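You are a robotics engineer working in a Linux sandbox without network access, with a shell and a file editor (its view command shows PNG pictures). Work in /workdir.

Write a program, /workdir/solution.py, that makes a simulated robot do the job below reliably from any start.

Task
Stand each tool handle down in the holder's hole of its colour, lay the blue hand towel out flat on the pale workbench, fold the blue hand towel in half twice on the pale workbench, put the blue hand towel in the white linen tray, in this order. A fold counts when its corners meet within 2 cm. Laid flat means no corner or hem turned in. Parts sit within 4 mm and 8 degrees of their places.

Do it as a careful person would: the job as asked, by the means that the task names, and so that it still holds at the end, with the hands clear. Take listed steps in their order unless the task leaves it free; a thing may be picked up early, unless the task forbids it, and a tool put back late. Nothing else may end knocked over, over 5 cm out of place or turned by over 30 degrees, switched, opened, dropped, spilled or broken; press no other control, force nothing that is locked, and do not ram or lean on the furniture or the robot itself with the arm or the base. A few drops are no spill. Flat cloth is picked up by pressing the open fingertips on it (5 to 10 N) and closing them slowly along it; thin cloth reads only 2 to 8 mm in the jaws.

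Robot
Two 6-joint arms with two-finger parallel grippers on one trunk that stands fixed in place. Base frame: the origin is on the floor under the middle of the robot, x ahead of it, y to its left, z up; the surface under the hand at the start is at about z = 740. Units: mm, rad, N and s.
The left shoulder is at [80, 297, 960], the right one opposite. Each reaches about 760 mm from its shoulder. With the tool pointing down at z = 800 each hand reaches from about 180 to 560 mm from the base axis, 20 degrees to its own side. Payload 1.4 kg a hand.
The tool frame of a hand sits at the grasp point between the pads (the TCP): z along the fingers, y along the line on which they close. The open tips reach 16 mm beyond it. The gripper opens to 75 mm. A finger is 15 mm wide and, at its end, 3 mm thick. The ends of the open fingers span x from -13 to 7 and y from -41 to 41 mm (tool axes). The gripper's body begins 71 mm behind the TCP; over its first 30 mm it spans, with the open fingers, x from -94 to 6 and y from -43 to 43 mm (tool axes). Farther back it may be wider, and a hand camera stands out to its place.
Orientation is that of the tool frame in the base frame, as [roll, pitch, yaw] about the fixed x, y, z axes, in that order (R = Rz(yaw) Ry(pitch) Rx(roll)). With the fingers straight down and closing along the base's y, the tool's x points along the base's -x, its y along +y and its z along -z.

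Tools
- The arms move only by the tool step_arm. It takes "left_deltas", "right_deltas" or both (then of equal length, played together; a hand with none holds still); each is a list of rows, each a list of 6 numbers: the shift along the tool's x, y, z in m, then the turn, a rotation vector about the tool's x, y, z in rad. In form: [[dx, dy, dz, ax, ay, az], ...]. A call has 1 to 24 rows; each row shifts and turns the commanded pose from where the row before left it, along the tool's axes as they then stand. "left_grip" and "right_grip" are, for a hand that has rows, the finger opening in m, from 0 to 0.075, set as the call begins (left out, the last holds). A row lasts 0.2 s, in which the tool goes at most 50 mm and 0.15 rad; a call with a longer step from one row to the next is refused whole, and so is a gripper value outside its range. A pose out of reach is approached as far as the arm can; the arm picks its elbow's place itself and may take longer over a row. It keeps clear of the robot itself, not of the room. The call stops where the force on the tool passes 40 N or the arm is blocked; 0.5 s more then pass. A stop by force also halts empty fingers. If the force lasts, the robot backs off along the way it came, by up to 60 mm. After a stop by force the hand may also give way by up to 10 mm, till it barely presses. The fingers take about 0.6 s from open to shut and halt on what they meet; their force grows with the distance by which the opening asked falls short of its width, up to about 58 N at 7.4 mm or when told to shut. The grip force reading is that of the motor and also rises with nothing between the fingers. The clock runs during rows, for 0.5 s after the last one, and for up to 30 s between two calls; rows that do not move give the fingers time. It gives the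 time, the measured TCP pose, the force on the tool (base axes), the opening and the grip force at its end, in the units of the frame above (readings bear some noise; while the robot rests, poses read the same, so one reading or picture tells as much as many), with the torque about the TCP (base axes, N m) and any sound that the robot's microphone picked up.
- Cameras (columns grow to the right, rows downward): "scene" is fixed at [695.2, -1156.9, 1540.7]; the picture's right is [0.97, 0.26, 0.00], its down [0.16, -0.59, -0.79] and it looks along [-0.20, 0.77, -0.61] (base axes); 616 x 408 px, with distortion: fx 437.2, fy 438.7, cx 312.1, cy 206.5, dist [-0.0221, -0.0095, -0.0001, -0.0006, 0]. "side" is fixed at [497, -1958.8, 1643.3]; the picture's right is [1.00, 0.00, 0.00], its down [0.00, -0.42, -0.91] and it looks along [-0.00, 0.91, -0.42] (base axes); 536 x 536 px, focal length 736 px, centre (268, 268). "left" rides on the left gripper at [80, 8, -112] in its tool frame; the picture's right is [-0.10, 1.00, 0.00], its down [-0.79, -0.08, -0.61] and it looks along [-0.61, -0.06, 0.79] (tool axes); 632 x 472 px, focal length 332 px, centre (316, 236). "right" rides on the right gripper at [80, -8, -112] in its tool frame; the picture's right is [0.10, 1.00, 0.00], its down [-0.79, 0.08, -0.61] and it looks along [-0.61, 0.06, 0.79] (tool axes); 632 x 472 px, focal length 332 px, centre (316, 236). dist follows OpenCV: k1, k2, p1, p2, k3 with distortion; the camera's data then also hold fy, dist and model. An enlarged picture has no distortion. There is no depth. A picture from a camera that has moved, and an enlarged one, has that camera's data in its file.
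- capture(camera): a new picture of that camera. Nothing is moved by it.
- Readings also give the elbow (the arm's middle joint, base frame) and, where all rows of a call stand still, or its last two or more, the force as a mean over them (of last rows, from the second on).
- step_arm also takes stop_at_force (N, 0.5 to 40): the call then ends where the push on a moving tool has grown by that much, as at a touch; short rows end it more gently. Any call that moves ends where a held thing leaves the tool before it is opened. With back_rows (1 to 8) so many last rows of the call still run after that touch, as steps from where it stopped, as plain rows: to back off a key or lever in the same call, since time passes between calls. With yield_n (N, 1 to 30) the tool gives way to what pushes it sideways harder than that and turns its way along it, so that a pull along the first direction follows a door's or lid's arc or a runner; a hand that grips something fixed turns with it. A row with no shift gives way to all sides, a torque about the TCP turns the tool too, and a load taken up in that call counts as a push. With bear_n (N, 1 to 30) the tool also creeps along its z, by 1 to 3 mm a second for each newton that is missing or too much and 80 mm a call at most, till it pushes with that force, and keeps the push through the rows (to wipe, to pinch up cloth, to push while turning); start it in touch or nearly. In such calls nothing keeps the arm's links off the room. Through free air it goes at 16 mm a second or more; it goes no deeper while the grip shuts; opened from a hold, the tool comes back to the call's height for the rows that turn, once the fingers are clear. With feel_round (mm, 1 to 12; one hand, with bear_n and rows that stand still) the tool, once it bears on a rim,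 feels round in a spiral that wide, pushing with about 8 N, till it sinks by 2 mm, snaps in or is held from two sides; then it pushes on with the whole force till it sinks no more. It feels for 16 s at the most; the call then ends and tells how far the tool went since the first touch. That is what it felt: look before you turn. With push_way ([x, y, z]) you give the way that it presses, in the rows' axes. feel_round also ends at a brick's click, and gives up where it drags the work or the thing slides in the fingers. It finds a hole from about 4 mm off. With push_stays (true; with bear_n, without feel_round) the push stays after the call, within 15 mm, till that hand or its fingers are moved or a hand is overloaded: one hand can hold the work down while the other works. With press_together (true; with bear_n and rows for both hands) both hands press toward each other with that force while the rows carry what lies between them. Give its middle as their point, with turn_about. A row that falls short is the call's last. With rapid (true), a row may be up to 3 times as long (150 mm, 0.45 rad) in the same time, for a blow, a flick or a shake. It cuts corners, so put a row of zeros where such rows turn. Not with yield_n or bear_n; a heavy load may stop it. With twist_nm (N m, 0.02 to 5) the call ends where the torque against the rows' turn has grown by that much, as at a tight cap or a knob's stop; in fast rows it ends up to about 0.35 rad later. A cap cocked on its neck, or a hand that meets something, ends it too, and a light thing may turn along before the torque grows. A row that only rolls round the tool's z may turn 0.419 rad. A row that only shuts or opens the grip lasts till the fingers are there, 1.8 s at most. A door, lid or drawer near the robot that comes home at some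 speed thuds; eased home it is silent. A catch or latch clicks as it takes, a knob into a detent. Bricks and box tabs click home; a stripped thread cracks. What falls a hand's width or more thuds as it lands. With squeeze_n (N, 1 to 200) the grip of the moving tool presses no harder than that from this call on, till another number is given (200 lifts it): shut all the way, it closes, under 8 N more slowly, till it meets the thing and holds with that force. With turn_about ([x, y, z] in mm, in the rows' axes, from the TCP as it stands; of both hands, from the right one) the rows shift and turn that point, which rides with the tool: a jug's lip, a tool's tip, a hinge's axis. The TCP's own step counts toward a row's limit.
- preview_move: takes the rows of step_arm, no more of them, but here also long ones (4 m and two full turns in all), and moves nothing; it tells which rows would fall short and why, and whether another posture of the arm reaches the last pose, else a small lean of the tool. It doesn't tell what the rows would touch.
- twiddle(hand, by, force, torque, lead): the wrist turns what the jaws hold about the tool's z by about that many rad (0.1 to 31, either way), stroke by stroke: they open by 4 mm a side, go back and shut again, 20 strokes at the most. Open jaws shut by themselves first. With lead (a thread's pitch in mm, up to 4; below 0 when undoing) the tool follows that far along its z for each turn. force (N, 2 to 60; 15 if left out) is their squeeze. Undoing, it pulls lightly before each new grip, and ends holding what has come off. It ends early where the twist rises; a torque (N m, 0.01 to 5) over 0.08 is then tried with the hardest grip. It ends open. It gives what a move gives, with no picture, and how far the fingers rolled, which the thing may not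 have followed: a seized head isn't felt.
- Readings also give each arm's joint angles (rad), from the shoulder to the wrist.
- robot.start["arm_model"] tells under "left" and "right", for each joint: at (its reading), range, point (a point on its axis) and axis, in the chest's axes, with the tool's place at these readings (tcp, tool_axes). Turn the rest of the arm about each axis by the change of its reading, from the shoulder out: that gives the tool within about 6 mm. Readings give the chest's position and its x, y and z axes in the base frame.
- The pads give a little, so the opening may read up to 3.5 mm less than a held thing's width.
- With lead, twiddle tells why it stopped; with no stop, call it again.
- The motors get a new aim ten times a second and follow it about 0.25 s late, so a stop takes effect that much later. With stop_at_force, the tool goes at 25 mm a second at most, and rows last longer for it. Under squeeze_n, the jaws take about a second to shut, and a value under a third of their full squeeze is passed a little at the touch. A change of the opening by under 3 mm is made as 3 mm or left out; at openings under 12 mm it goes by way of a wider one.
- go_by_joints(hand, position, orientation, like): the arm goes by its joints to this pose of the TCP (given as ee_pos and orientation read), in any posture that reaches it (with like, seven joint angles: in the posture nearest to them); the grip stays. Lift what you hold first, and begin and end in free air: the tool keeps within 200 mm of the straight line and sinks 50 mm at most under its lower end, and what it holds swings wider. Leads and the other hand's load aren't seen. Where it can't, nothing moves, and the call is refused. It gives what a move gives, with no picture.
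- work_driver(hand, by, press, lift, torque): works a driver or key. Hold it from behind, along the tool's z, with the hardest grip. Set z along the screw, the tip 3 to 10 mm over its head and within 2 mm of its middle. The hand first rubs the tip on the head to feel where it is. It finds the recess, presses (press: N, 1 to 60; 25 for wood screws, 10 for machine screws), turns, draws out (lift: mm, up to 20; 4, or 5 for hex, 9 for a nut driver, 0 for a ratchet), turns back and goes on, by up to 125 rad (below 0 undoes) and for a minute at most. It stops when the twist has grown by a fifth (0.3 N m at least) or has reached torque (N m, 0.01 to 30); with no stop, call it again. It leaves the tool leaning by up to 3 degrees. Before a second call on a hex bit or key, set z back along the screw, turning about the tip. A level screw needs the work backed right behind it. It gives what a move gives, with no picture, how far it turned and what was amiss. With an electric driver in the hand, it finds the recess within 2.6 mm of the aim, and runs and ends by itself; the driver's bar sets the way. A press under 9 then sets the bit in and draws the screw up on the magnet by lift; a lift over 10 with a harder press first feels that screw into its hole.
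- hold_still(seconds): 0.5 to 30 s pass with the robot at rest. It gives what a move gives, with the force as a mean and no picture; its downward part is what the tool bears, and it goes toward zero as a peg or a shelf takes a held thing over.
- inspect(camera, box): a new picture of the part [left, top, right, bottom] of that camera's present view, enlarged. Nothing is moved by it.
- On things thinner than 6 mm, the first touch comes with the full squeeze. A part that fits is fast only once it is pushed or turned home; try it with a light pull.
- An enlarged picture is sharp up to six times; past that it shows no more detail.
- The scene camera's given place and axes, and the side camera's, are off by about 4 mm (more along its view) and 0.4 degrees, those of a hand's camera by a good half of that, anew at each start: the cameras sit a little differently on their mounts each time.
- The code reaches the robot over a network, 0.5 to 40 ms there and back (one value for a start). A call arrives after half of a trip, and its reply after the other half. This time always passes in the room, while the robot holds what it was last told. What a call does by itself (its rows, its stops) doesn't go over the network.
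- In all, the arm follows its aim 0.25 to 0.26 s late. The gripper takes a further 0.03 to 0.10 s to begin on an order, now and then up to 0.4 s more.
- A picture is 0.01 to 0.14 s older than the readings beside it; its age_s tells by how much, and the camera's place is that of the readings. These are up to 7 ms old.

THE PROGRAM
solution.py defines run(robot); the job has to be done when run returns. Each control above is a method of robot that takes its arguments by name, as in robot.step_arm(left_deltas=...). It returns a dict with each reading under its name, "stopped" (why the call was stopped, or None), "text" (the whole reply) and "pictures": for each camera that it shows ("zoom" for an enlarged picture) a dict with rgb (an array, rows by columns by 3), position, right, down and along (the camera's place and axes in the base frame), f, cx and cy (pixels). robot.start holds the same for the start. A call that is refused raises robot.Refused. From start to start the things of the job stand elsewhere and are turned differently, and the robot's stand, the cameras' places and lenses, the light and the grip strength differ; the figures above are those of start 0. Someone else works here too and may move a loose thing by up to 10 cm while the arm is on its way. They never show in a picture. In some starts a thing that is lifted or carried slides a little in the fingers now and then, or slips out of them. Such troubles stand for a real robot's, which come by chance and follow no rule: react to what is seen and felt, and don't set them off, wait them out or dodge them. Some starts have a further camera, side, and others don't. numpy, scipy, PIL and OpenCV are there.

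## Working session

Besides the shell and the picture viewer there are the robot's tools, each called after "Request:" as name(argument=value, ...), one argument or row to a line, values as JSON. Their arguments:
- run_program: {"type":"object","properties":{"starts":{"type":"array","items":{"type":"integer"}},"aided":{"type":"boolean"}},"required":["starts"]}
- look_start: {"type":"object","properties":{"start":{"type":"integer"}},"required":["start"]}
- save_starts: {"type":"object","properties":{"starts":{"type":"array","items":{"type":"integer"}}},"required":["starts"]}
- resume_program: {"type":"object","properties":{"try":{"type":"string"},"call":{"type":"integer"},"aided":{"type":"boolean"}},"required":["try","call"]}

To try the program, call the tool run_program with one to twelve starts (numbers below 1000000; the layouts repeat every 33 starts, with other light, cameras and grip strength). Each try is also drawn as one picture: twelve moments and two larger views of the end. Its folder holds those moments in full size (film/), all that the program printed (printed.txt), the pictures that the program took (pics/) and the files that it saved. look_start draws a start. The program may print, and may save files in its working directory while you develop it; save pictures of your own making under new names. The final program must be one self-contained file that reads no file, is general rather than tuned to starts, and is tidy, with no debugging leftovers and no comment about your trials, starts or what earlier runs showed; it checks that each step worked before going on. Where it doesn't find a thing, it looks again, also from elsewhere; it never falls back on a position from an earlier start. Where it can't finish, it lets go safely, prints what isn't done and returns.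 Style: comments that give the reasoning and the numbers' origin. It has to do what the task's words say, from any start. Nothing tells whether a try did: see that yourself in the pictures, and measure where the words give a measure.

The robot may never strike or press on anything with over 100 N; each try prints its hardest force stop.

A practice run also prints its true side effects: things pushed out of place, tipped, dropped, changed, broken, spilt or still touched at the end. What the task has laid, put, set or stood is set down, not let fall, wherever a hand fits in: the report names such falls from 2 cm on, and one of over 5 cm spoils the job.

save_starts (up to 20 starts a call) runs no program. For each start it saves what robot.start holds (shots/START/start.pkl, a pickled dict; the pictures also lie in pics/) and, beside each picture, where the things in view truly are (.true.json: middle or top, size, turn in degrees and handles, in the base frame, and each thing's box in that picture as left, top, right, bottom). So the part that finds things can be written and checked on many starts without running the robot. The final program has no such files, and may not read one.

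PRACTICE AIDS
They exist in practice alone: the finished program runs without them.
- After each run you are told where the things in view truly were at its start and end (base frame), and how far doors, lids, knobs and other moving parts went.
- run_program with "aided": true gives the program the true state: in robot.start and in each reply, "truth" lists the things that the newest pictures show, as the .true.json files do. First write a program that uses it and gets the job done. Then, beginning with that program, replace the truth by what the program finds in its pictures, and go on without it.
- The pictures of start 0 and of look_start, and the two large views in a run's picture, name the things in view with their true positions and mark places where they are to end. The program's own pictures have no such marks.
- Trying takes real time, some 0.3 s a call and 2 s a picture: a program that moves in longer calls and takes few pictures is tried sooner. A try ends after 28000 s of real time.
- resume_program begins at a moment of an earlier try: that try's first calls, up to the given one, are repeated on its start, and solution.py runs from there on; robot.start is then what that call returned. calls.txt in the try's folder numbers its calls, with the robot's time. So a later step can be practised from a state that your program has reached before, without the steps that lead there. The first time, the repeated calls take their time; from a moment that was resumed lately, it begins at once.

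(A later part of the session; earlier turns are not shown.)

```bash
cd /workdir; ls; ls src exp; wc -l src/*.py; cat build.sh w.sh v.sh
```

```text
__pycache__
build.sh
exp
mont.py
pics
runs
shots
solution.py
src
start0
v.sh
w.sh
exp:
ba.py
ba2.py
ba3.py
ba4.py
ba5.py
base.py
cal1.py
cal2.py
chain.py
dev.py
fk.py
fr.py
lib.py
t1.py
t10.py
t11.py
t12.py
t13.py
t14.py
t15.py
t2.py
t3.py
t4.py
t5.py
t6.py
t7.py
t8.py
t9.py
tips.py

src:
00_head.py
10_arm.py
20_view.py
30_rig.py
40_calib.py
45_room.py
50_tool_sight.py
55_tools.py
60_towel_sight.py
   86 src/00_head.py
  150 src/10_arm.py
   92 src/20_view.py
   99 src/30_rig.py
  145 src/40_calib.py
   38 src/45_room.py
  119 src/50_tool_sight.py
  286 src/55_tools.py
   79 src/60_towel_sight.py
 1094 total
#!/bin/bash
# build.sh [exp files...] : library + experiment -> solution.py
cd /workdir
if [ $# -eq 0 ]; then cat src/*.py > solution.py; else cat $(ls src/*.py | grep -v 90_) exp/dev.py "$@" > solution.py; fi
python3 -m py_compile solution.py
#!/bin/bash
# w.sh cols pattern [scale]: montage of newest run's new pictures (skips the replayed ones)
d=$(ls -d /workdir/runs/* | tail -1); cd $d; rm -f /tmp/m.png
python3 - "$@" <<'P'
import sys,glob,cv2,numpy as np,re
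cols=int(sys.argv[1]); pat=sys.argv[2] if len(sys.argv)>2 else '.'; sl=sys.argv[3] if len(sys.argv)>3 else ':'
fs=[f for f in sorted(glob.glob('*.png'))+sorted(glob.glob('pics/*.png')) if re.search(pat,f) and 'film' not in f]
fs=eval('fs['+sl+']'); W=min(632,1896//cols); H=W*472//632; ims=[]
for f in fs:
    im=cv2.imread(f); s=min(W/im.shape[1],H/im.shape[0]); im=cv2.resize(im,None,fx=s,fy=s,interpolation=cv2.INTER_AREA)
    c=np.zeros((H,W,3),np.uint8); c[:im.shape[0],:im.shape[1]]=im[:H,:W]; cv2.putText(c,f.split('/')[-1],(3,12),0,.45,(0,255,255)); ims.append(c)
while len(ims)%cols: ims.append(np.zeros_like(ims[0]))
cv2.imwrite('/tmp/m.png',np.vstack([np.hstack(ims[i:i+cols]) for i in range(0,len(ims),cols)])); print(len(fs),'pictures')
P
#!/bin/bash
# v.sh [skip] : montage of the newest run's charts and pictures
d=$(ls -d /workdir/runs/* | tail -1); cd $d
python3 - "$@" <<'P'
import sys,glob,cv2,numpy as np
skip=int(sys.argv[1]) if len(sys.argv)>1 else 0
last=int(sys.argv[2]) if len(sys.argv)>2 else 999
fs=sorted(glob.glob('chart_*.png'))+[f for f in sorted(glob.glob('pics/*.png')) if not f.endswith(('_side.png','_scene.png'))][skip:last]
ims=[]
for f in fs:
    im=cv2.imread(f); s=min(474/im.shape[1],400/im.shape[0]); im=cv2.resize(im,None,fx=s,fy=s,interpolation=cv2.INTER_AREA)
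    c=np.zeros((400,474,3),np.uint8); c[:im.shape[0],:im.shape[1]]=im; cv2.putText(c,f.split('/')[-1],(3,12),0,.45,(0,255,255)); ims.append(c)
ims=ims[:20]
while len(ims)%4: ims.append(np.zeros_like(ims[0]))
cv2.imwrite('/tmp/m.png',np.vstack([np.hstack(ims[i:i+4]) for i in range(0,len(ims),4)]))
P
```

```bash
cd /workdir; cat src/00_head.py src/10_arm.py src/20_view.py
```

```text
"""Stand five clay tools in their holder, then spread, fold twice and put away a hand towel.

Units are mm, rad and N in the robot's base frame.  A pose is a pair (point, rotation matrix).
"""
import itertools

import cv2
import numpy as np
from scipy import ndimage, optimize

HANDS = ("left", "right")
BENCH = 740.0       # height of the bench top; the calibration pins the frame to it
TIP = 16.0          # the fingertips reach this far beyond the TCP
UP = np.array([0.0, 0.0, 1.0])


class Failed(Exception):
    """A step could not be done."""


class OutOfReach(Failed):
    """No posture of the arm gives the pose."""


# ---------------------------------------------------------------- geometry

def vec(*parts):
    return np.hstack(parts).astype(float)


def norm(v):
    return float(np.linalg.norm(v))


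def unit(v):
    return np.asarray(v, float) / max(norm(v), 1e-9)


def turn(rotvec):
    return cv2.Rodrigues(np.asarray(rotvec, float))[0]


def rotvec(rotation):
    axis = 0.5 * vec(rotation[2, 1] - rotation[1, 2], rotation[0, 2] - rotation[2, 0], rotation[1, 0] - rotation[0, 1])
    sine, cosine = norm(axis), 0.5 * (np.trace(rotation) - 1)
    if sine < 1e-4 and cosine < 0:
        return cv2.Rodrigues(np.ascontiguousarray(rotation))[0].ravel()
    return unit(axis) * np.arctan2(sine, cosine)


def heading(v):
    """Direction of a vector in plan, in degrees from the base's x axis."""
    return float(np.degrees(np.arctan2(v[1], v[0])))


def toward(degrees):
    return vec(np.cos(np.radians(degrees)), np.sin(np.radians(degrees)))


def wrap(degrees):
    return (degrees + 180.0) % 360.0 - 180.0


def cross(a, b):
    return a[..., 0] * b[..., 1] - a[..., 1] * b[..., 0]


def fit_line(points):
    """A point on the line, its direction from first to last, and the points' scatter about it."""
    middle = points.mean(axis=0)
    spread, axes = np.linalg.svd(points - middle, full_matrices=False)[1:]
    return middle, axes[0] * np.sign(axes[0] @ (points[-1] - points[0])), spread[1] / np.sqrt(len(points))


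def facing(yaw, lean=0.0):
    """Fingers down, the hand's camera looking toward `yaw`, the fingers leaning that way by `lean` (degrees)."""
    return turn([0, 0, np.radians(yaw)]) @ turn([0, -np.radians(lean), 0]) @ np.diag([-1.0, 1.0, -1.0])


def between(a, b, share):
    return a[0] + share * (b[0] - a[0]), a[1] @ turn(share * rotvec(a[1].T @ b[1]))


def raised(pose, height):
    return pose[0] + height * UP, pose[1]


# ---------------------------------------------------------------- the arms

class Arm:
    """Kinematics of one arm: as its motors read (nominal), and as it truly stands."""

    JOINTS = [0, 1, 3, 4, 5, 6]     # the third of the seven listed joints is a dummy
    # Measured on this arm: how far each motor trails its command (friction), how far the link trails
    # the motor (gear play), and how far it bends per N m of its own weight.
    FRICTION = np.array([5.0, 12.0, 12.0, 7.0, 6.0, 6.0]) * 1e-3
    PLAY = np.radians([0.15, 0.06, 0.02, 0.08, 0.06, 0.10])
    FLEX = np.radians([0.0, 0.04, 0.10, 0.50, 0.85, 0.50])
    MASSES = np.array([1.2, 1.0, 0.45, 0.4, 0.7])       # kg, upper arm to gripper
    # Spread of the errors that differ at each start: joint zeros, the base's shift and tilt,
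    # the camera's shift and turn on its mount.
    SPREAD = vec(np.radians([0.3, 0.4, 0.4, 3.0, 3.0, 3.0]), [12.0] * 3, np.radians([0.4, 0.6]),
                 [2.5] * 3, np.radians([0.25] * 3))

    def __init__(self, hand, start):
        model = start["arm_model"][hand]
        self.hand = hand
        self.side = 1.0 if hand == "left" else -1.0
        self.zero = np.array(model["at"])[self.JOINTS]
        self.limits = np.array(model["range"])[self.JOINTS]
        self.axes = np.array([unit(model["axis"][j]) for j in self.JOINTS])
        self.points = np.array(model["point"])[self.JOINTS] + start["chest position"]
        self.home = vec(model["tcp"]) + start["chest position"], turn(rotvec(np.array(model["tool_axes"]).T))
        self.errors = np.zeros(len(self.SPREAD))
        self.read(start)
        self.command = self.q.copy()        # the joint angles that the motors are told, as far as known
        self.picture = picture = start["pictures"][hand]
        point, rotation = self.chain(self.q)[:2]
        self.mount = rotation.T @ (picture["position"] - point), turn(rotvec(rotation.T @ camera_axes(picture)))

    def chain(self, q):
        """TCP point and rotation, and each joint's point and axis, for these angles."""
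        rotation, shift = np.eye(3), np.zeros(3)
        points, axes = np.empty((6, 3)), np.empty((6, 3))
        for j in range(6):
            points[j], axes[j] = rotation @ self.points[j] + shift, rotation @ self.axes[j]
            rotation = rotation @ turn(self.axes[j] * (q[j] - self.zero[j]))
            shift = points[j] - rotation @ self.points[j]
        return rotation @ self.home[0] + shift, rotation @ self.home[1], points, axes

    def bend(self, q):
        tcp, _, points, axes = self.chain(q)
        centres = np.array([(points[1] + points[2]) / 2, (points[2] + points[3]) / 2, (points[3] + points[4]) / 2,
                            points[5], 0.6 * points[5] + 0.4 * tcp])
        torque = np.zeros(6)
        for j in range(1, 6):
            lever = self.MASSES[j - 1:] @ (centres[j - 1:] - points[j])
            torque[j] = 9.81e-3 * (lever[0] * axes[j, 1] - lever[1] * axes[j, 0])
        return self.FLEX * torque

    def links(self):
        """Link angles as they stand now, but for the unknown joint zeros."""
        return self.q + self.bend(self.q) - self.PLAY * np.clip((self.command - self.q) / self.FRICTION, -1, 1)

    def true_pose(self, links, errors=None):
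        errors = self.errors if errors is None else errors
        point, rotation = self.chain(links + errors[:6])[:2]
        tilt = turn(vec(errors[9:11], 0))
        return tilt @ (point - self.points[0]) + self.points[0] + errors[6:9], tilt @ rotation

    def true_mount(self, errors=None):
        errors = self.errors if errors is None else errors
        return self.mount[0] + errors[11:14], turn(errors[14:17]) @ self.mount[1]

    def camera_pose(self, pose, errors=None):
        offset, axes = self.true_mount(errors)
        return pose[0] + pose[1] @ offset, pose[1] @ axes

    @property
    def pose(self):
        return self.true_pose(self.links())

    def invert(self, pose, q):
        """Newton's method on the nominal chain, from the posture q."""
        q = q.copy()
        for _ in range(25):
            point, rotation, points, axes = self.chain(q)
            miss = vec(pose[0] - point, 200 * rotvec(pose[1] @ rotation.T))
            if norm(miss) < 0.02:
                return q
            jacobian = np.vstack([np.cross(axes, point - points).T, 200 * axes.T])
            step = np.linalg.solve(jacobian.T @ jacobian + 4 * np.eye(6), jacobian.T @ miss)
            q += step * min(1.0, 0.5 / np.abs(step).max())
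        raise OutOfReach(f"the {self.hand} hand can't reach {np.round(pose[0])}")

    def solve(self, pose, seed=None, margin=0.03):
        """Motor angles that truly put the TCP at the pose."""
        tilt = turn(vec(self.errors[9:11], 0))
        nominal = tilt.T @ (pose[0] - self.points[0] - self.errors[6:9]) + self.points[0], tilt.T @ pose[1]
        q = self.invert(nominal, self.q if seed is None else seed) - self.errors[:6]
        q[5] = np.radians(wrap(np.degrees(q[5])))
        q -= self.bend(q)
        # The elbow is straight at 0.24 rad; near there the hand can no longer be steered.
        if q[2] < 0.45 or np.any(q < self.limits[:, 0] + margin) or np.any(q > self.limits[:, 1] - margin):
            raise OutOfReach(f"the {self.hand} hand can't reach {np.round(pose[0])}")
        return q

    def reaches(self, *poses):
        q = vec(0.4, 0.4, 1.6, 1.0, 1.57, 0.2)      # a middling posture
        try:
            for pose in poses:
                q = self.solve(pose, q, margin=0.07)
        except OutOfReach:
            return False
        return True

    def eased(self, pose):
        """The pose, turned toward the arm's easiest attitude by as little as it takes to reach it."""
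        easy = pose[0], facing(heading(pose[0] - self.points[0]), 35)
        return next(filter(self.reaches, (between(pose, easy, share) for share in np.linspace(0, 1, 11))), pose)

    def read(self, reply):
        """Take up a reply's readings.  The pose is given more finely than the angles, so they come from it."""
        roll, pitch, yaw = reply[f"{self.hand}_orientation"]
        pose = vec(reply[f"{self.hand}_ee_pos"]), turn([0, 0, yaw]) @ turn([0, pitch, 0]) @ turn([roll, 0, 0])
        self.q = np.array(reply[f"{self.hand}_joint angles"])[self.JOINTS]
        try:
            self.q = self.invert(pose, self.q)
        except OutOfReach:
            pass
        self.opening = reply[f"{self.hand}_opening"]
        self.force = vec(reply.get(f"{self.hand}_mean force", reply[f"{self.hand}_force"]))

    def commands(self, poses):
        """Motor commands along the poses, each joint led by its friction and play the way that it moves."""
        known = {-1: self.q}
        for k, pose in enumerate(poses):
            try:
                known[k] = self.solve(pose, known[max(known)])
            except OutOfReach:      # a stretch that is out of reach is bridged in the joints
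                if k == len(poses) - 1:
                    raise
        angles = np.array([np.interp(range(len(poses)), list(known), joint) for joint in zip(*known.values())]).T
        q, lead, out = self.q, self.command - self.q, []
        for ahead in angles:
            moves = np.abs(ahead - q) > self.PLAY + 0.0008
            lead = np.where(moves, (self.FRICTION + self.PLAY) * np.sign(ahead - q), lead)
            q = np.where(moves, ahead, q)
            out.append(q + lead)
        return out

    def row(self, a, b):
        """The row of step_arm that takes the command from the angles a to b."""
        (p, r), (p2, r2) = self.chain(a)[:2], self.chain(b)[:2]
        return vec(r.T @ (p2 - p) / 1000, rotvec(r.T @ r2))


# ---------------------------------------------------------------- pictures

def camera_axes(picture):
    return np.array([picture["right"], picture["down"], picture["along"]]).T


class View:
    """A picture without distortion, and the true pose of its camera."""

    def __init__(self, picture, pose, hidden=None, gains=1.0):
        self.rgb = np.clip(picture["rgb"][..., :3] * gains, 0, 255).astype(np.uint8)
        self.f = picture["f"]
        self.centre = vec(picture["cx"], picture["cy"]) - 0.5      # pixel centres lie at whole numbers here
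        self.position, self.axes = pose
        self.hidden = np.zeros(self.rgb.shape[:2], bool) if hidden is None else hidden

    def project(self, points):
        local = (np.asarray(points, float) - self.position) @ self.axes
        return self.f * local[..., :2] / np.maximum(local[..., 2:], 1e-3) + self.centre

    def rays(self, pixels):
        flat = (np.asarray(pixels, float) - self.centre) / self.f
        return np.concatenate([flat, np.ones(flat.shape[:-1] + (1,))], -1) @ self.axes.T

    def at_height(self, pixels, z):
        rays = self.rays(pixels)
        return self.position + rays * (z - self.position[2]) / np.minimum(rays[..., 2:], -1e-3)

    def plan(self, grid, z=BENCH, image=None):
        """The picture as if it lay in the level plane z, on the grid; and which cells it shows."""
        to_camera = self.axes.T @ np.column_stack([[0, grid.step, 0], [grid.step, 0, 0], vec(grid.low, z) - self.position])
        mapping = np.array([[self.f, 0, self.centre[0]], [0, self.f, self.centre[1]], [0, 0, 1]]) @ to_camera
        size = grid.shape[::-1]
        plan = cv2.warpPerspective(self.rgb if image is None else image, mapping, size,
                                   flags=cv2.INTER_LINEAR | cv2.WARP_INVERSE_MAP, borderMode=cv2.BORDER_REPLICATE)
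        shown = np.pad(~self.hidden[2:-2, 2:-2], 2).astype(np.uint8)
        seen = cv2.warpPerspective(shown, mapping, size, flags=cv2.INTER_NEAREST | cv2.WARP_INVERSE_MAP) > 0
        depth = to_camera[2, 0] * np.arange(size[0]) + to_camera[2, 1] * np.arange(size[1])[:, None] + to_camera[2, 2]
        return plan, seen & (depth > 1)

    def plan_mask(self, grid, z, mask):
        plan, seen = self.plan(grid, z, mask.astype(np.uint8) * 255)
        return (plan > 127) & seen


class Grid:
    """Cells on a level plane; rows run along x, columns along y."""

    def __init__(self, low, high, step):
        self.low, self.step = vec(low)[:2], step
        self.shape = tuple(int(n) for n in np.ceil((vec(high)[:2] - self.low) / step))

    def place(self, pixels):
        """From (column, row) to (x, y)."""
        return self.low + self.step * np.asarray(pixels, float)[..., ::-1]

    def pixel(self, places):
        return ((np.asarray(places, float)[..., :2] - self.low) / self.step)[..., ::-1]

    def sample(self, image, places):
        cells = np.clip(np.rint(self.pixel(places)[..., ::-1]).astype(int), 0, np.array(self.shape) - 1)
        return image[cells[..., 0], cells[..., 1]]

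    def places(self):
        return self.low + self.step * np.moveaxis(np.indices(self.shape), 0, -1)


def disc(radius):
    return cv2.getStructuringElement(cv2.MORPH_ELLIPSE, (2 * int(radius) + 1,) * 2)


def grown(mask, radius):
    return cv2.dilate(mask.astype(np.uint8), disc(radius)) > 0


def shrunk(mask, radius):
    return cv2.erode(mask.astype(np.uint8), disc(radius)) > 0


def patches(mask, least=1):
    """The connected parts of a mask with at least so many cells, largest first."""
    count, labels, stats, _ = cv2.connectedComponentsWithStats(mask.astype(np.uint8))
    order = sorted(range(1, count), key=lambda k: -stats[k, cv2.CC_STAT_AREA])
    return [labels == k for k in order if stats[k, cv2.CC_STAT_AREA] >= least]


def outline(mask):
    """The longest outer contour, as (column, row)."""
    contours = cv2.findContours(mask.astype(np.uint8), cv2.RETR_EXTERNAL, cv2.CHAIN_APPROX_NONE)[0]
    return max(contours, key=len)[:, 0].astype(float)
```

```bash
cd /workdir; cat src/30_rig.py src/40_calib.py src/45_room.py
```

```text
# ---------------------------------------------------------------- moving and looking

class Rig:
    """The robot, driven in true coordinates."""

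    ROW = 0.2       # seconds

    def __init__(self, robot):
        self.robot = robot
        self.arms = {hand: Arm(hand, robot.start) for hand in HANDS}
        self.gripper = {hand: None for hand in HANDS}       # the pixels that the open gripper covers
        self.gains = {hand: 1.0 for hand in HANDS}          # these take out each camera's colour cast

    def call(self, name, **arguments):
        try:
            reply = getattr(self.robot, name)(**arguments)
        except self.robot.Refused as refusal:
            raise Failed(f"{name} was refused: {refusal}") from refusal
        if "clock" in reply:
            for arm in self.arms.values():
                arm.read(reply)
        return reply

    def pose(self, hand):
        return self.arms[hand].pose

    def follow(self, paths, grips=None, pressing=False, **options):
        """Play equally long lists of poses, a row each.  Returns why the robot stopped short, or None."""
        tracks = {hand: [self.arms[hand].command] + self.arms[hand].commands(path) for hand, path in paths.items()}
        steps = []
        for k in range(1, len(next(iter(tracks.values())))):
            rows = [self.arms[hand].row(track[k - 1], track[k]) for hand, track in tracks.items()]
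            parts = int(np.ceil(max([1] + [max(norm(row[:3]) / 0.047, norm(row[3:]) / 0.14) for row in rows])))
            steps += [{hand: track[k - 1] + (track[k] - track[k - 1]) * (i + 1) / parts for hand, track in tracks.items()}
                      for i in range(parts)]
        options.update({f"{hand}_grip": width / 1000 for hand, width in (grips or {}).items()})
        size = int(np.ceil(len(steps) / np.ceil(len(steps) / 24)))
        for first in range(0, len(steps), size):
            for hand in paths:
                arm = self.arms[hand]
                angles = [arm.command] + [step[hand] for step in steps[first:first + size]]
                options[f"{hand}_deltas"] = [arm.row(a, b).tolist() for a, b in itertools.pairwise(angles)]
                arm.command = angles[-1]
            reply = self.call("step_arm", **options)
            trouble = reply["stopped"] or ("out of reach" if "out of reach" in reply["text"] else None)
            if trouble or not pressing:
                for hand in paths:
                    self.resync(hand)
            if trouble:
                return trouble
        return None

    def resync(self, hand):
        """In free air a motor rests within its friction of the command, so any more is error in the record."""
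        arm = self.arms[hand]
        arm.command = arm.q + np.clip(arm.command - arm.q, -1.25 * arm.FRICTION, 1.25 * arm.FRICTION)

    def move(self, targets, speed=190.0, spin=0.55, **options):
        """Go straight through each hand's poses, all hands in step; speed in mm/s, spin in rad/s."""
        targets = {hand: [self.pose(hand)] + (way if isinstance(way, list) else [way]) for hand, way in targets.items()}
        paths = {hand: [] for hand in targets}
        for k in range(1, max(map(len, targets.values()))):
            legs = {hand: (way[min(k - 1, len(way) - 1)], way[min(k, len(way) - 1)]) for hand, way in targets.items()}
            seconds = max(max(norm(b[0] - a[0]) / speed, norm(rotvec(a[1].T @ b[1])) / spin) for a, b in legs.values())
            count = max(1, int(np.ceil(seconds / self.ROW)))
            for hand, (a, b) in legs.items():
                paths[hand] += [between(a, b, (i + 1) / count) for i in range(count)]
        return self.follow(paths, **options)

    def settle(self, targets, within=1.5):
        """Take out what friction left over; returns the largest distance that remains."""
        for attempt in range(5):
            misses = {hand: norm(self.pose(hand)[0] - pose[0]) for hand, pose in targets.items()}
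            astray = {hand: [targets[hand]] for hand, miss in misses.items() if miss > within}
            if not astray or attempt == 4:
                return max(misses.values())
            self.follow(astray)

    def still(self, hands, rows, grips=None, **options):
        """Rows that leave the command where it is."""
        options.update({f"{hand}_deltas": [[0.0] * 6] * rows for hand in hands})
        options.update({f"{hand}_grip": width / 1000 for hand, width in (grips or {}).items()})
        return self.call("step_arm", **options)

    def look(self, hand):
        arm = self.arms[hand]
        picture = self.call("capture", camera=hand)["pictures"][hand]
        return View(picture, arm.camera_pose(arm.pose), self.gripper[hand], self.gains[hand])

    def look_closely(self, hand, point, reach):
        """An enlarged picture of what lies within `reach` of a point in the hand camera's present view."""
        arm = self.arms[hand]
        view = View(arm.picture, arm.camera_pose(arm.pose))
        size = vec(view.rgb.shape[1::-1])
        half = reach * view.f / norm(point - view.position) * size / size[1]
        middle = np.clip(view.project(point), half, size - half)
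        picture = self.call("inspect", camera=hand, box=[int(v) for v in vec(middle - half, middle + half)])["pictures"]["zoom"]
        return View(picture, arm.camera_pose(arm.pose), gains=self.gains[hand])

# ---------------------------------------------------------------- calibration

# Where the left hand goes to look at the bench (x, y, z, yaw, lean).  The postures span those of the job
# and stay 100 mm over anything on the bench.  The right hand takes them mirrored and half a round later,
# so that the hands are never both near the middle.
SURVEY = [(330, 300, 900, -85, -20), (440, 280, 920, -10, 30), (330, 250, 1000, 0, 0), (400, 220, 900, 60, 0),
          (330, 130, 960, 20, 0), (440, 70, 910, -20, 20), (290, 60, 910, -50, 0), (420, 150, 920, -70, 5)]
FINGERTIPS = np.array([[4.8, -39.7, TIP], [4.8, 39.7, TIP]])      # the open tips' corners that the camera sees


def woody(rgb):
    """Pale wood under any of the lights: clearly more red than blue, and not as red as paint."""
    red, green, blue = np.moveaxis(rgb.astype(np.float32) + 1, -1, 0)
    return (red > 1.25 * blue) & (green > 1.12 * blue) & (green > 0.7 * red) & (red > 60)


def gripper_outline(pictures):
    """The gripper is what stays dark or grey while the room passes behind it.  Returns its mask and its two tips."""
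    stack = np.array([picture["rgb"][..., :3] for picture in pictures])
    bright = np.percentile(stack.max(axis=3), 70, axis=0)
    level = (np.median(bright[-60:, 250:380]) + np.median(bright[:150])) / 2
    colourless = np.ptp(stack, axis=3).max(axis=0) < 30        # facets that catch the light
    mask = patches(cv2.morphologyEx(((bright < level) | colourless).astype(np.uint8), cv2.MORPH_OPEN, disc(1)))[0]
    middle = int(pictures[0]["cx"])
    tips = []
    for first, part in ((0, mask[:, :middle]), (middle, mask[:, middle:])):
        rows, columns = np.nonzero(part)
        tips.append((first + columns[rows <= rows.min() + 1].mean(), rows.min()))
    mask[:np.min(tips, axis=0)[1].astype(int) - 2] = False
    holes = ndimage.binary_fill_holes(np.pad(mask, ((0, 1), (0, 0)), constant_values=True))[:-1]
    return grown(holes, 3), np.array(tips)


def bench_features(view):
    """SIFT features of the picture laid onto the bench, where grain looks alike from every side."""
    grid = Grid(view.position[:2] - 400, view.position[:2] + 400, 1.0)
    plan, seen = view.plan(grid)
    seen &= np.linalg.norm(grid.places() - view.position[:2], axis=2) < 1.7 * (view.position[2] - BENCH)
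    grey = np.log(cv2.cvtColor(plan, cv2.COLOR_RGB2GRAY).astype(np.float32) + 10)
    weight = seen.astype(np.float32)
    detail = grey - cv2.blur(grey * weight, (21, 21)) / np.maximum(cv2.blur(weight, (21, 21)), 1e-3)
    left, top, width, height = cv2.boundingRect(seen.astype(np.uint8))
    crop = np.s_[top:top + height, left:left + width]
    image = np.clip(128 + 600 * detail * weight, 0, 255).astype(np.uint8)[crop]
    sift = cv2.SIFT_create(0, 3, 0.02, 12)
    found = {key.pt: key for key in sift.detect(image, shrunk(seen, 4).astype(np.uint8)[crop])}
    keys = sorted(found.values(), key=lambda key: -key.response)[:1500]
    for key in keys:
        key.angle = 0       # the plan's turn is known to a few degrees
    keys, descriptors = sift.compute(image, keys)
    pixels = np.array([key.pt for key in keys]) + (left, top)
    places = grid.place(pixels)
    rays = (np.column_stack([places, np.full(len(places), BENCH)]) - view.position) @ view.axes
    # Only open, pale wood is the bench top itself: the tool board is darker, and its rest is crossed by tools.
    smooth = cv2.medianBlur(plan, 9)
    wood = woody(smooth) & seen
    pale = wood & (smooth[..., 1] > 0.72 * np.percentile(np.r_[smooth[..., 1][wood], 0], 85))
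    on_wood = shrunk(pale | ~seen, 18)[tuple(pixels.astype(int).T[::-1])]
    descriptors /= np.linalg.norm(descriptors, axis=1, keepdims=True) + 1e-6
    return places.astype(np.float32), rays / rays[:, 2:], descriptors, on_wood


def match_features(a, b):
    """Index pairs of features that look alike and agree on one warp of the plan."""
    likeness = a[2] @ b[2].T
    for axis in range(2):       # 6 degrees and 25 mm of error shift a feature by less than this
        likeness[np.abs(a[0][:, axis, None] - b[0][:, axis]) > 80] = 0
    rows, best = np.arange(len(likeness)), likeness.argmax(axis=1)
    first = likeness[rows, best]
    likeness[rows, best] = 0
    clear = (1 - first < 0.65 * (1 - likeness.max(axis=1))) & (first > 0.7)
    pairs = np.column_stack([rows[clear], best[clear]])
    if len(pairs) < 15:
        return pairs[:0]
    agree = cv2.findHomography(a[0][pairs[:, 0]], b[0][pairs[:, 1]], cv2.RANSAC, 5.0)[1]
    pairs = pairs[agree.ravel() > 0] if agree is not None else pairs[:0]
    return pairs[::max(1, len(pairs) // 80)] if len(pairs) >= 12 else pairs[:0]


def fit_errors(arms, shots):
    """Fit both arms' errors to the shots, each (hand, link angles, picture).  Returns the gripper masks."""
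    outlines = {hand: gripper_outline([shot[2] for shot in shots if shot[0] == hand]) for hand in HANDS}
    features = [bench_features(View(picture, arms[hand].camera_pose(arms[hand].true_pose(links)), outlines[hand][0]))
                for hand, links, picture in shots]
    matches = []
    for i, j in itertools.combinations(range(len(shots)), 2):
        a, b = match_features(features[i], features[j]).T
        matches.append((np.full(len(a), i), np.full(len(a), j), features[i][1][a], features[j][1][b], features[i][3][a] & features[j][3][b]))
    first, second, rays_first, rays_second, on_wood = map(np.concatenate, zip(*matches))
    if min(np.bincount(np.r_[first, second], minlength=len(shots))[[s[0] == hand for s in shots]].sum()
           for hand in HANDS) < 300:
        raise Failed("the hand cameras see too little of the bench to calibrate the arms")
    lens = {hand: picture for hand, _, picture in shots}

    def misfits(x):
        errors = dict(zip(HANDS, x.reshape(2, -1) * Arm.SPREAD))
        poses = [arms[hand].camera_pose(arms[hand].true_pose(links, errors[hand]), errors[hand]) for hand, links, _ in shots]
        positions, axes = (np.array(part) for part in zip(*poses))
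        slopes, hits = [], []
        for index, rays in ((first, rays_first), (second, rays_second)):
            rays = np.einsum("nij,nj->ni", axes[index], rays)
            slopes.append(rays[:, :2] / rays[:, 2:])
            hits.append(positions[index, :2] + slopes[-1] * (BENCH - positions[index, 2:]))
        # Two sights of one thing meet the bench at the same place, or, if it stands higher, apart along
        # `way` only.  The gaps are scaled to a 300 mm high camera, lest a shrunk world fit best.
        gap = (hits[0] - hits[1]) * 600 / (positions[first, 2:] + positions[second, 2:] - 2 * BENCH)
        way = (slopes[0] - slopes[1]) / (np.linalg.norm(slopes[0] - slopes[1], axis=1, keepdims=True) + 1e-6)
        seen = np.r_[gap[:, 0] * way[:, 1] - gap[:, 1] * way[:, 0], (gap * way).sum(axis=1)[on_wood]]
        tips = [View(lens[hand], arms[hand].true_mount(errors[hand])).project(FINGERTIPS) - outlines[hand][1]
                for hand in HANDS]
        return seen, np.r_[np.ravel(tips) / 0.7, x]

    x = np.zeros(2 * len(Arm.SPREAD))
    for scale in (30, 15, 8, 4, 2, 1.5, 1, 1, 1, 1):
        seen, priors = misfits(x)
        # Matches of one picture share that picture's error, so about thirty of them count as one.
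        weights = np.r_[1 / np.sqrt(30 * (scale ** 2 + seen ** 2)), np.ones(len(priors))]
        now = np.r_[seen, priors]
        jacobian = np.array([np.concatenate(misfits(x + 1e-3 * e)) - now for e in np.eye(len(x))]).T * 1e3
        x -= np.linalg.lstsq(jacobian * weights[:, None], now * weights, rcond=None)[0]
    misfit = float(np.median(np.abs(misfits(x)[0])))
    for hand, errors in zip(HANDS, x.reshape(2, -1)):
        arms[hand].errors = errors * Arm.SPREAD
    return {hand: outlines[hand][0] for hand in HANDS}, misfit


def calibrate(rig):
    """Find this start's errors of joints and cameras from pictures of the bench.  Returns those views."""
    shots = [(hand, rig.arms[hand].links(), rig.robot.start["pictures"][hand]) for hand in HANDS]
    for k in range(len(SURVEY)):
        x, y, z, yaw, lean = SURVEY[k]
        left = vec(x, y, z), facing(yaw, lean)
        x, y, z, yaw, lean = SURVEY[(k + len(SURVEY) // 2) % len(SURVEY)]
        rig.move({"left": left, "right": (vec(x, -y, z), facing(-yaw, lean))}, grips={hand: 75 for hand in HANDS})
        shots += [(hand, rig.arms[hand].links(), rig.call("capture", camera=hand)["pictures"][hand]) for hand in HANDS]
    rig.gripper, misfit = fit_errors(rig.arms, shots)
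    for hand in HANDS:      # the gripper's body is a neutral grey; it is made to read 48
        body = [picture["rgb"][-70:-5, 200:450, :3] for seen_by, _, picture in shots if seen_by == hand]
        rig.gains[hand] = 48 / np.mean(body, axis=(0, 1, 2))
    print(f"calibrated: pictures agree within {misfit:.2f} mm")
    arms = rig.arms
    return [View(picture, arms[hand].camera_pose(arms[hand].true_pose(links)), rig.gripper[hand], rig.gains[hand])
            for hand, links, picture in shots]



# ---------------------------------------------------------------- keeping clear of things

class Box:
    """A thing standing on the bench: its middle, the heading of its length, its size and the height of its top."""

    def __init__(self, middle, yaw, length, width, top):
        self.middle, self.yaw, self.half, self.top = vec(middle)[:2], yaw, vec(length, width) / 2, top
        self.axes = np.array([toward(yaw), toward(yaw + 90)])

    def distance(self, points):
        """In plan; negative inside."""
        return (np.abs((np.asarray(points)[..., :2] - self.middle) @ self.axes.T) - self.half).max(axis=-1)

    def corners(self):
        return self.middle + (self.half * [[1, 1], [-1, 1], [-1, -1], [1, -1]]) @ self.axes


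BEAM = Box((0, 0), 90, 900, 300, 885)       # the robot's own shoulder beam


def hand_points(pose, opening):
    """Points on the skin of a gripper.  A finger is a wedge, upright on the camera's side and slanting on the other."""
    finger = opening / 2
    # Slices across the tool's z: z, x from, x to, half the width.
    slices = np.array([(TIP, -10, 6, finger + 3), (-10, -35, 6, finger + 12), (-45, -94, 6, max(finger + 25, 43)),
                       (-100, -94, 6, 45), (-170, -80, -10, 35)])
    points = [vec(x0 + (x1 - x0) * u, half * v, z)
              for a, b in itertools.pairwise(slices) for z, x0, x1, half in np.linspace(a, b, 4)
              for u in np.linspace(0, 1, 5) for v in (-1, 0, 1)]
    camera = [vec(103 + dx, y, -130 + dz) for dx, dz in ((16, 0), (-16, 0), (0, 16), (0, -16)) for y in (-20, 20)]
    return pose[0] + np.array(points + camera) @ pose[1].T


def clear_of(boxes, pose, opening, margin=2.0):
    points = hand_points(pose, opening)
    return not any(np.any((box.distance(points) < margin) & (points[:, 2] < box.top + margin)) for box in boxes)
```

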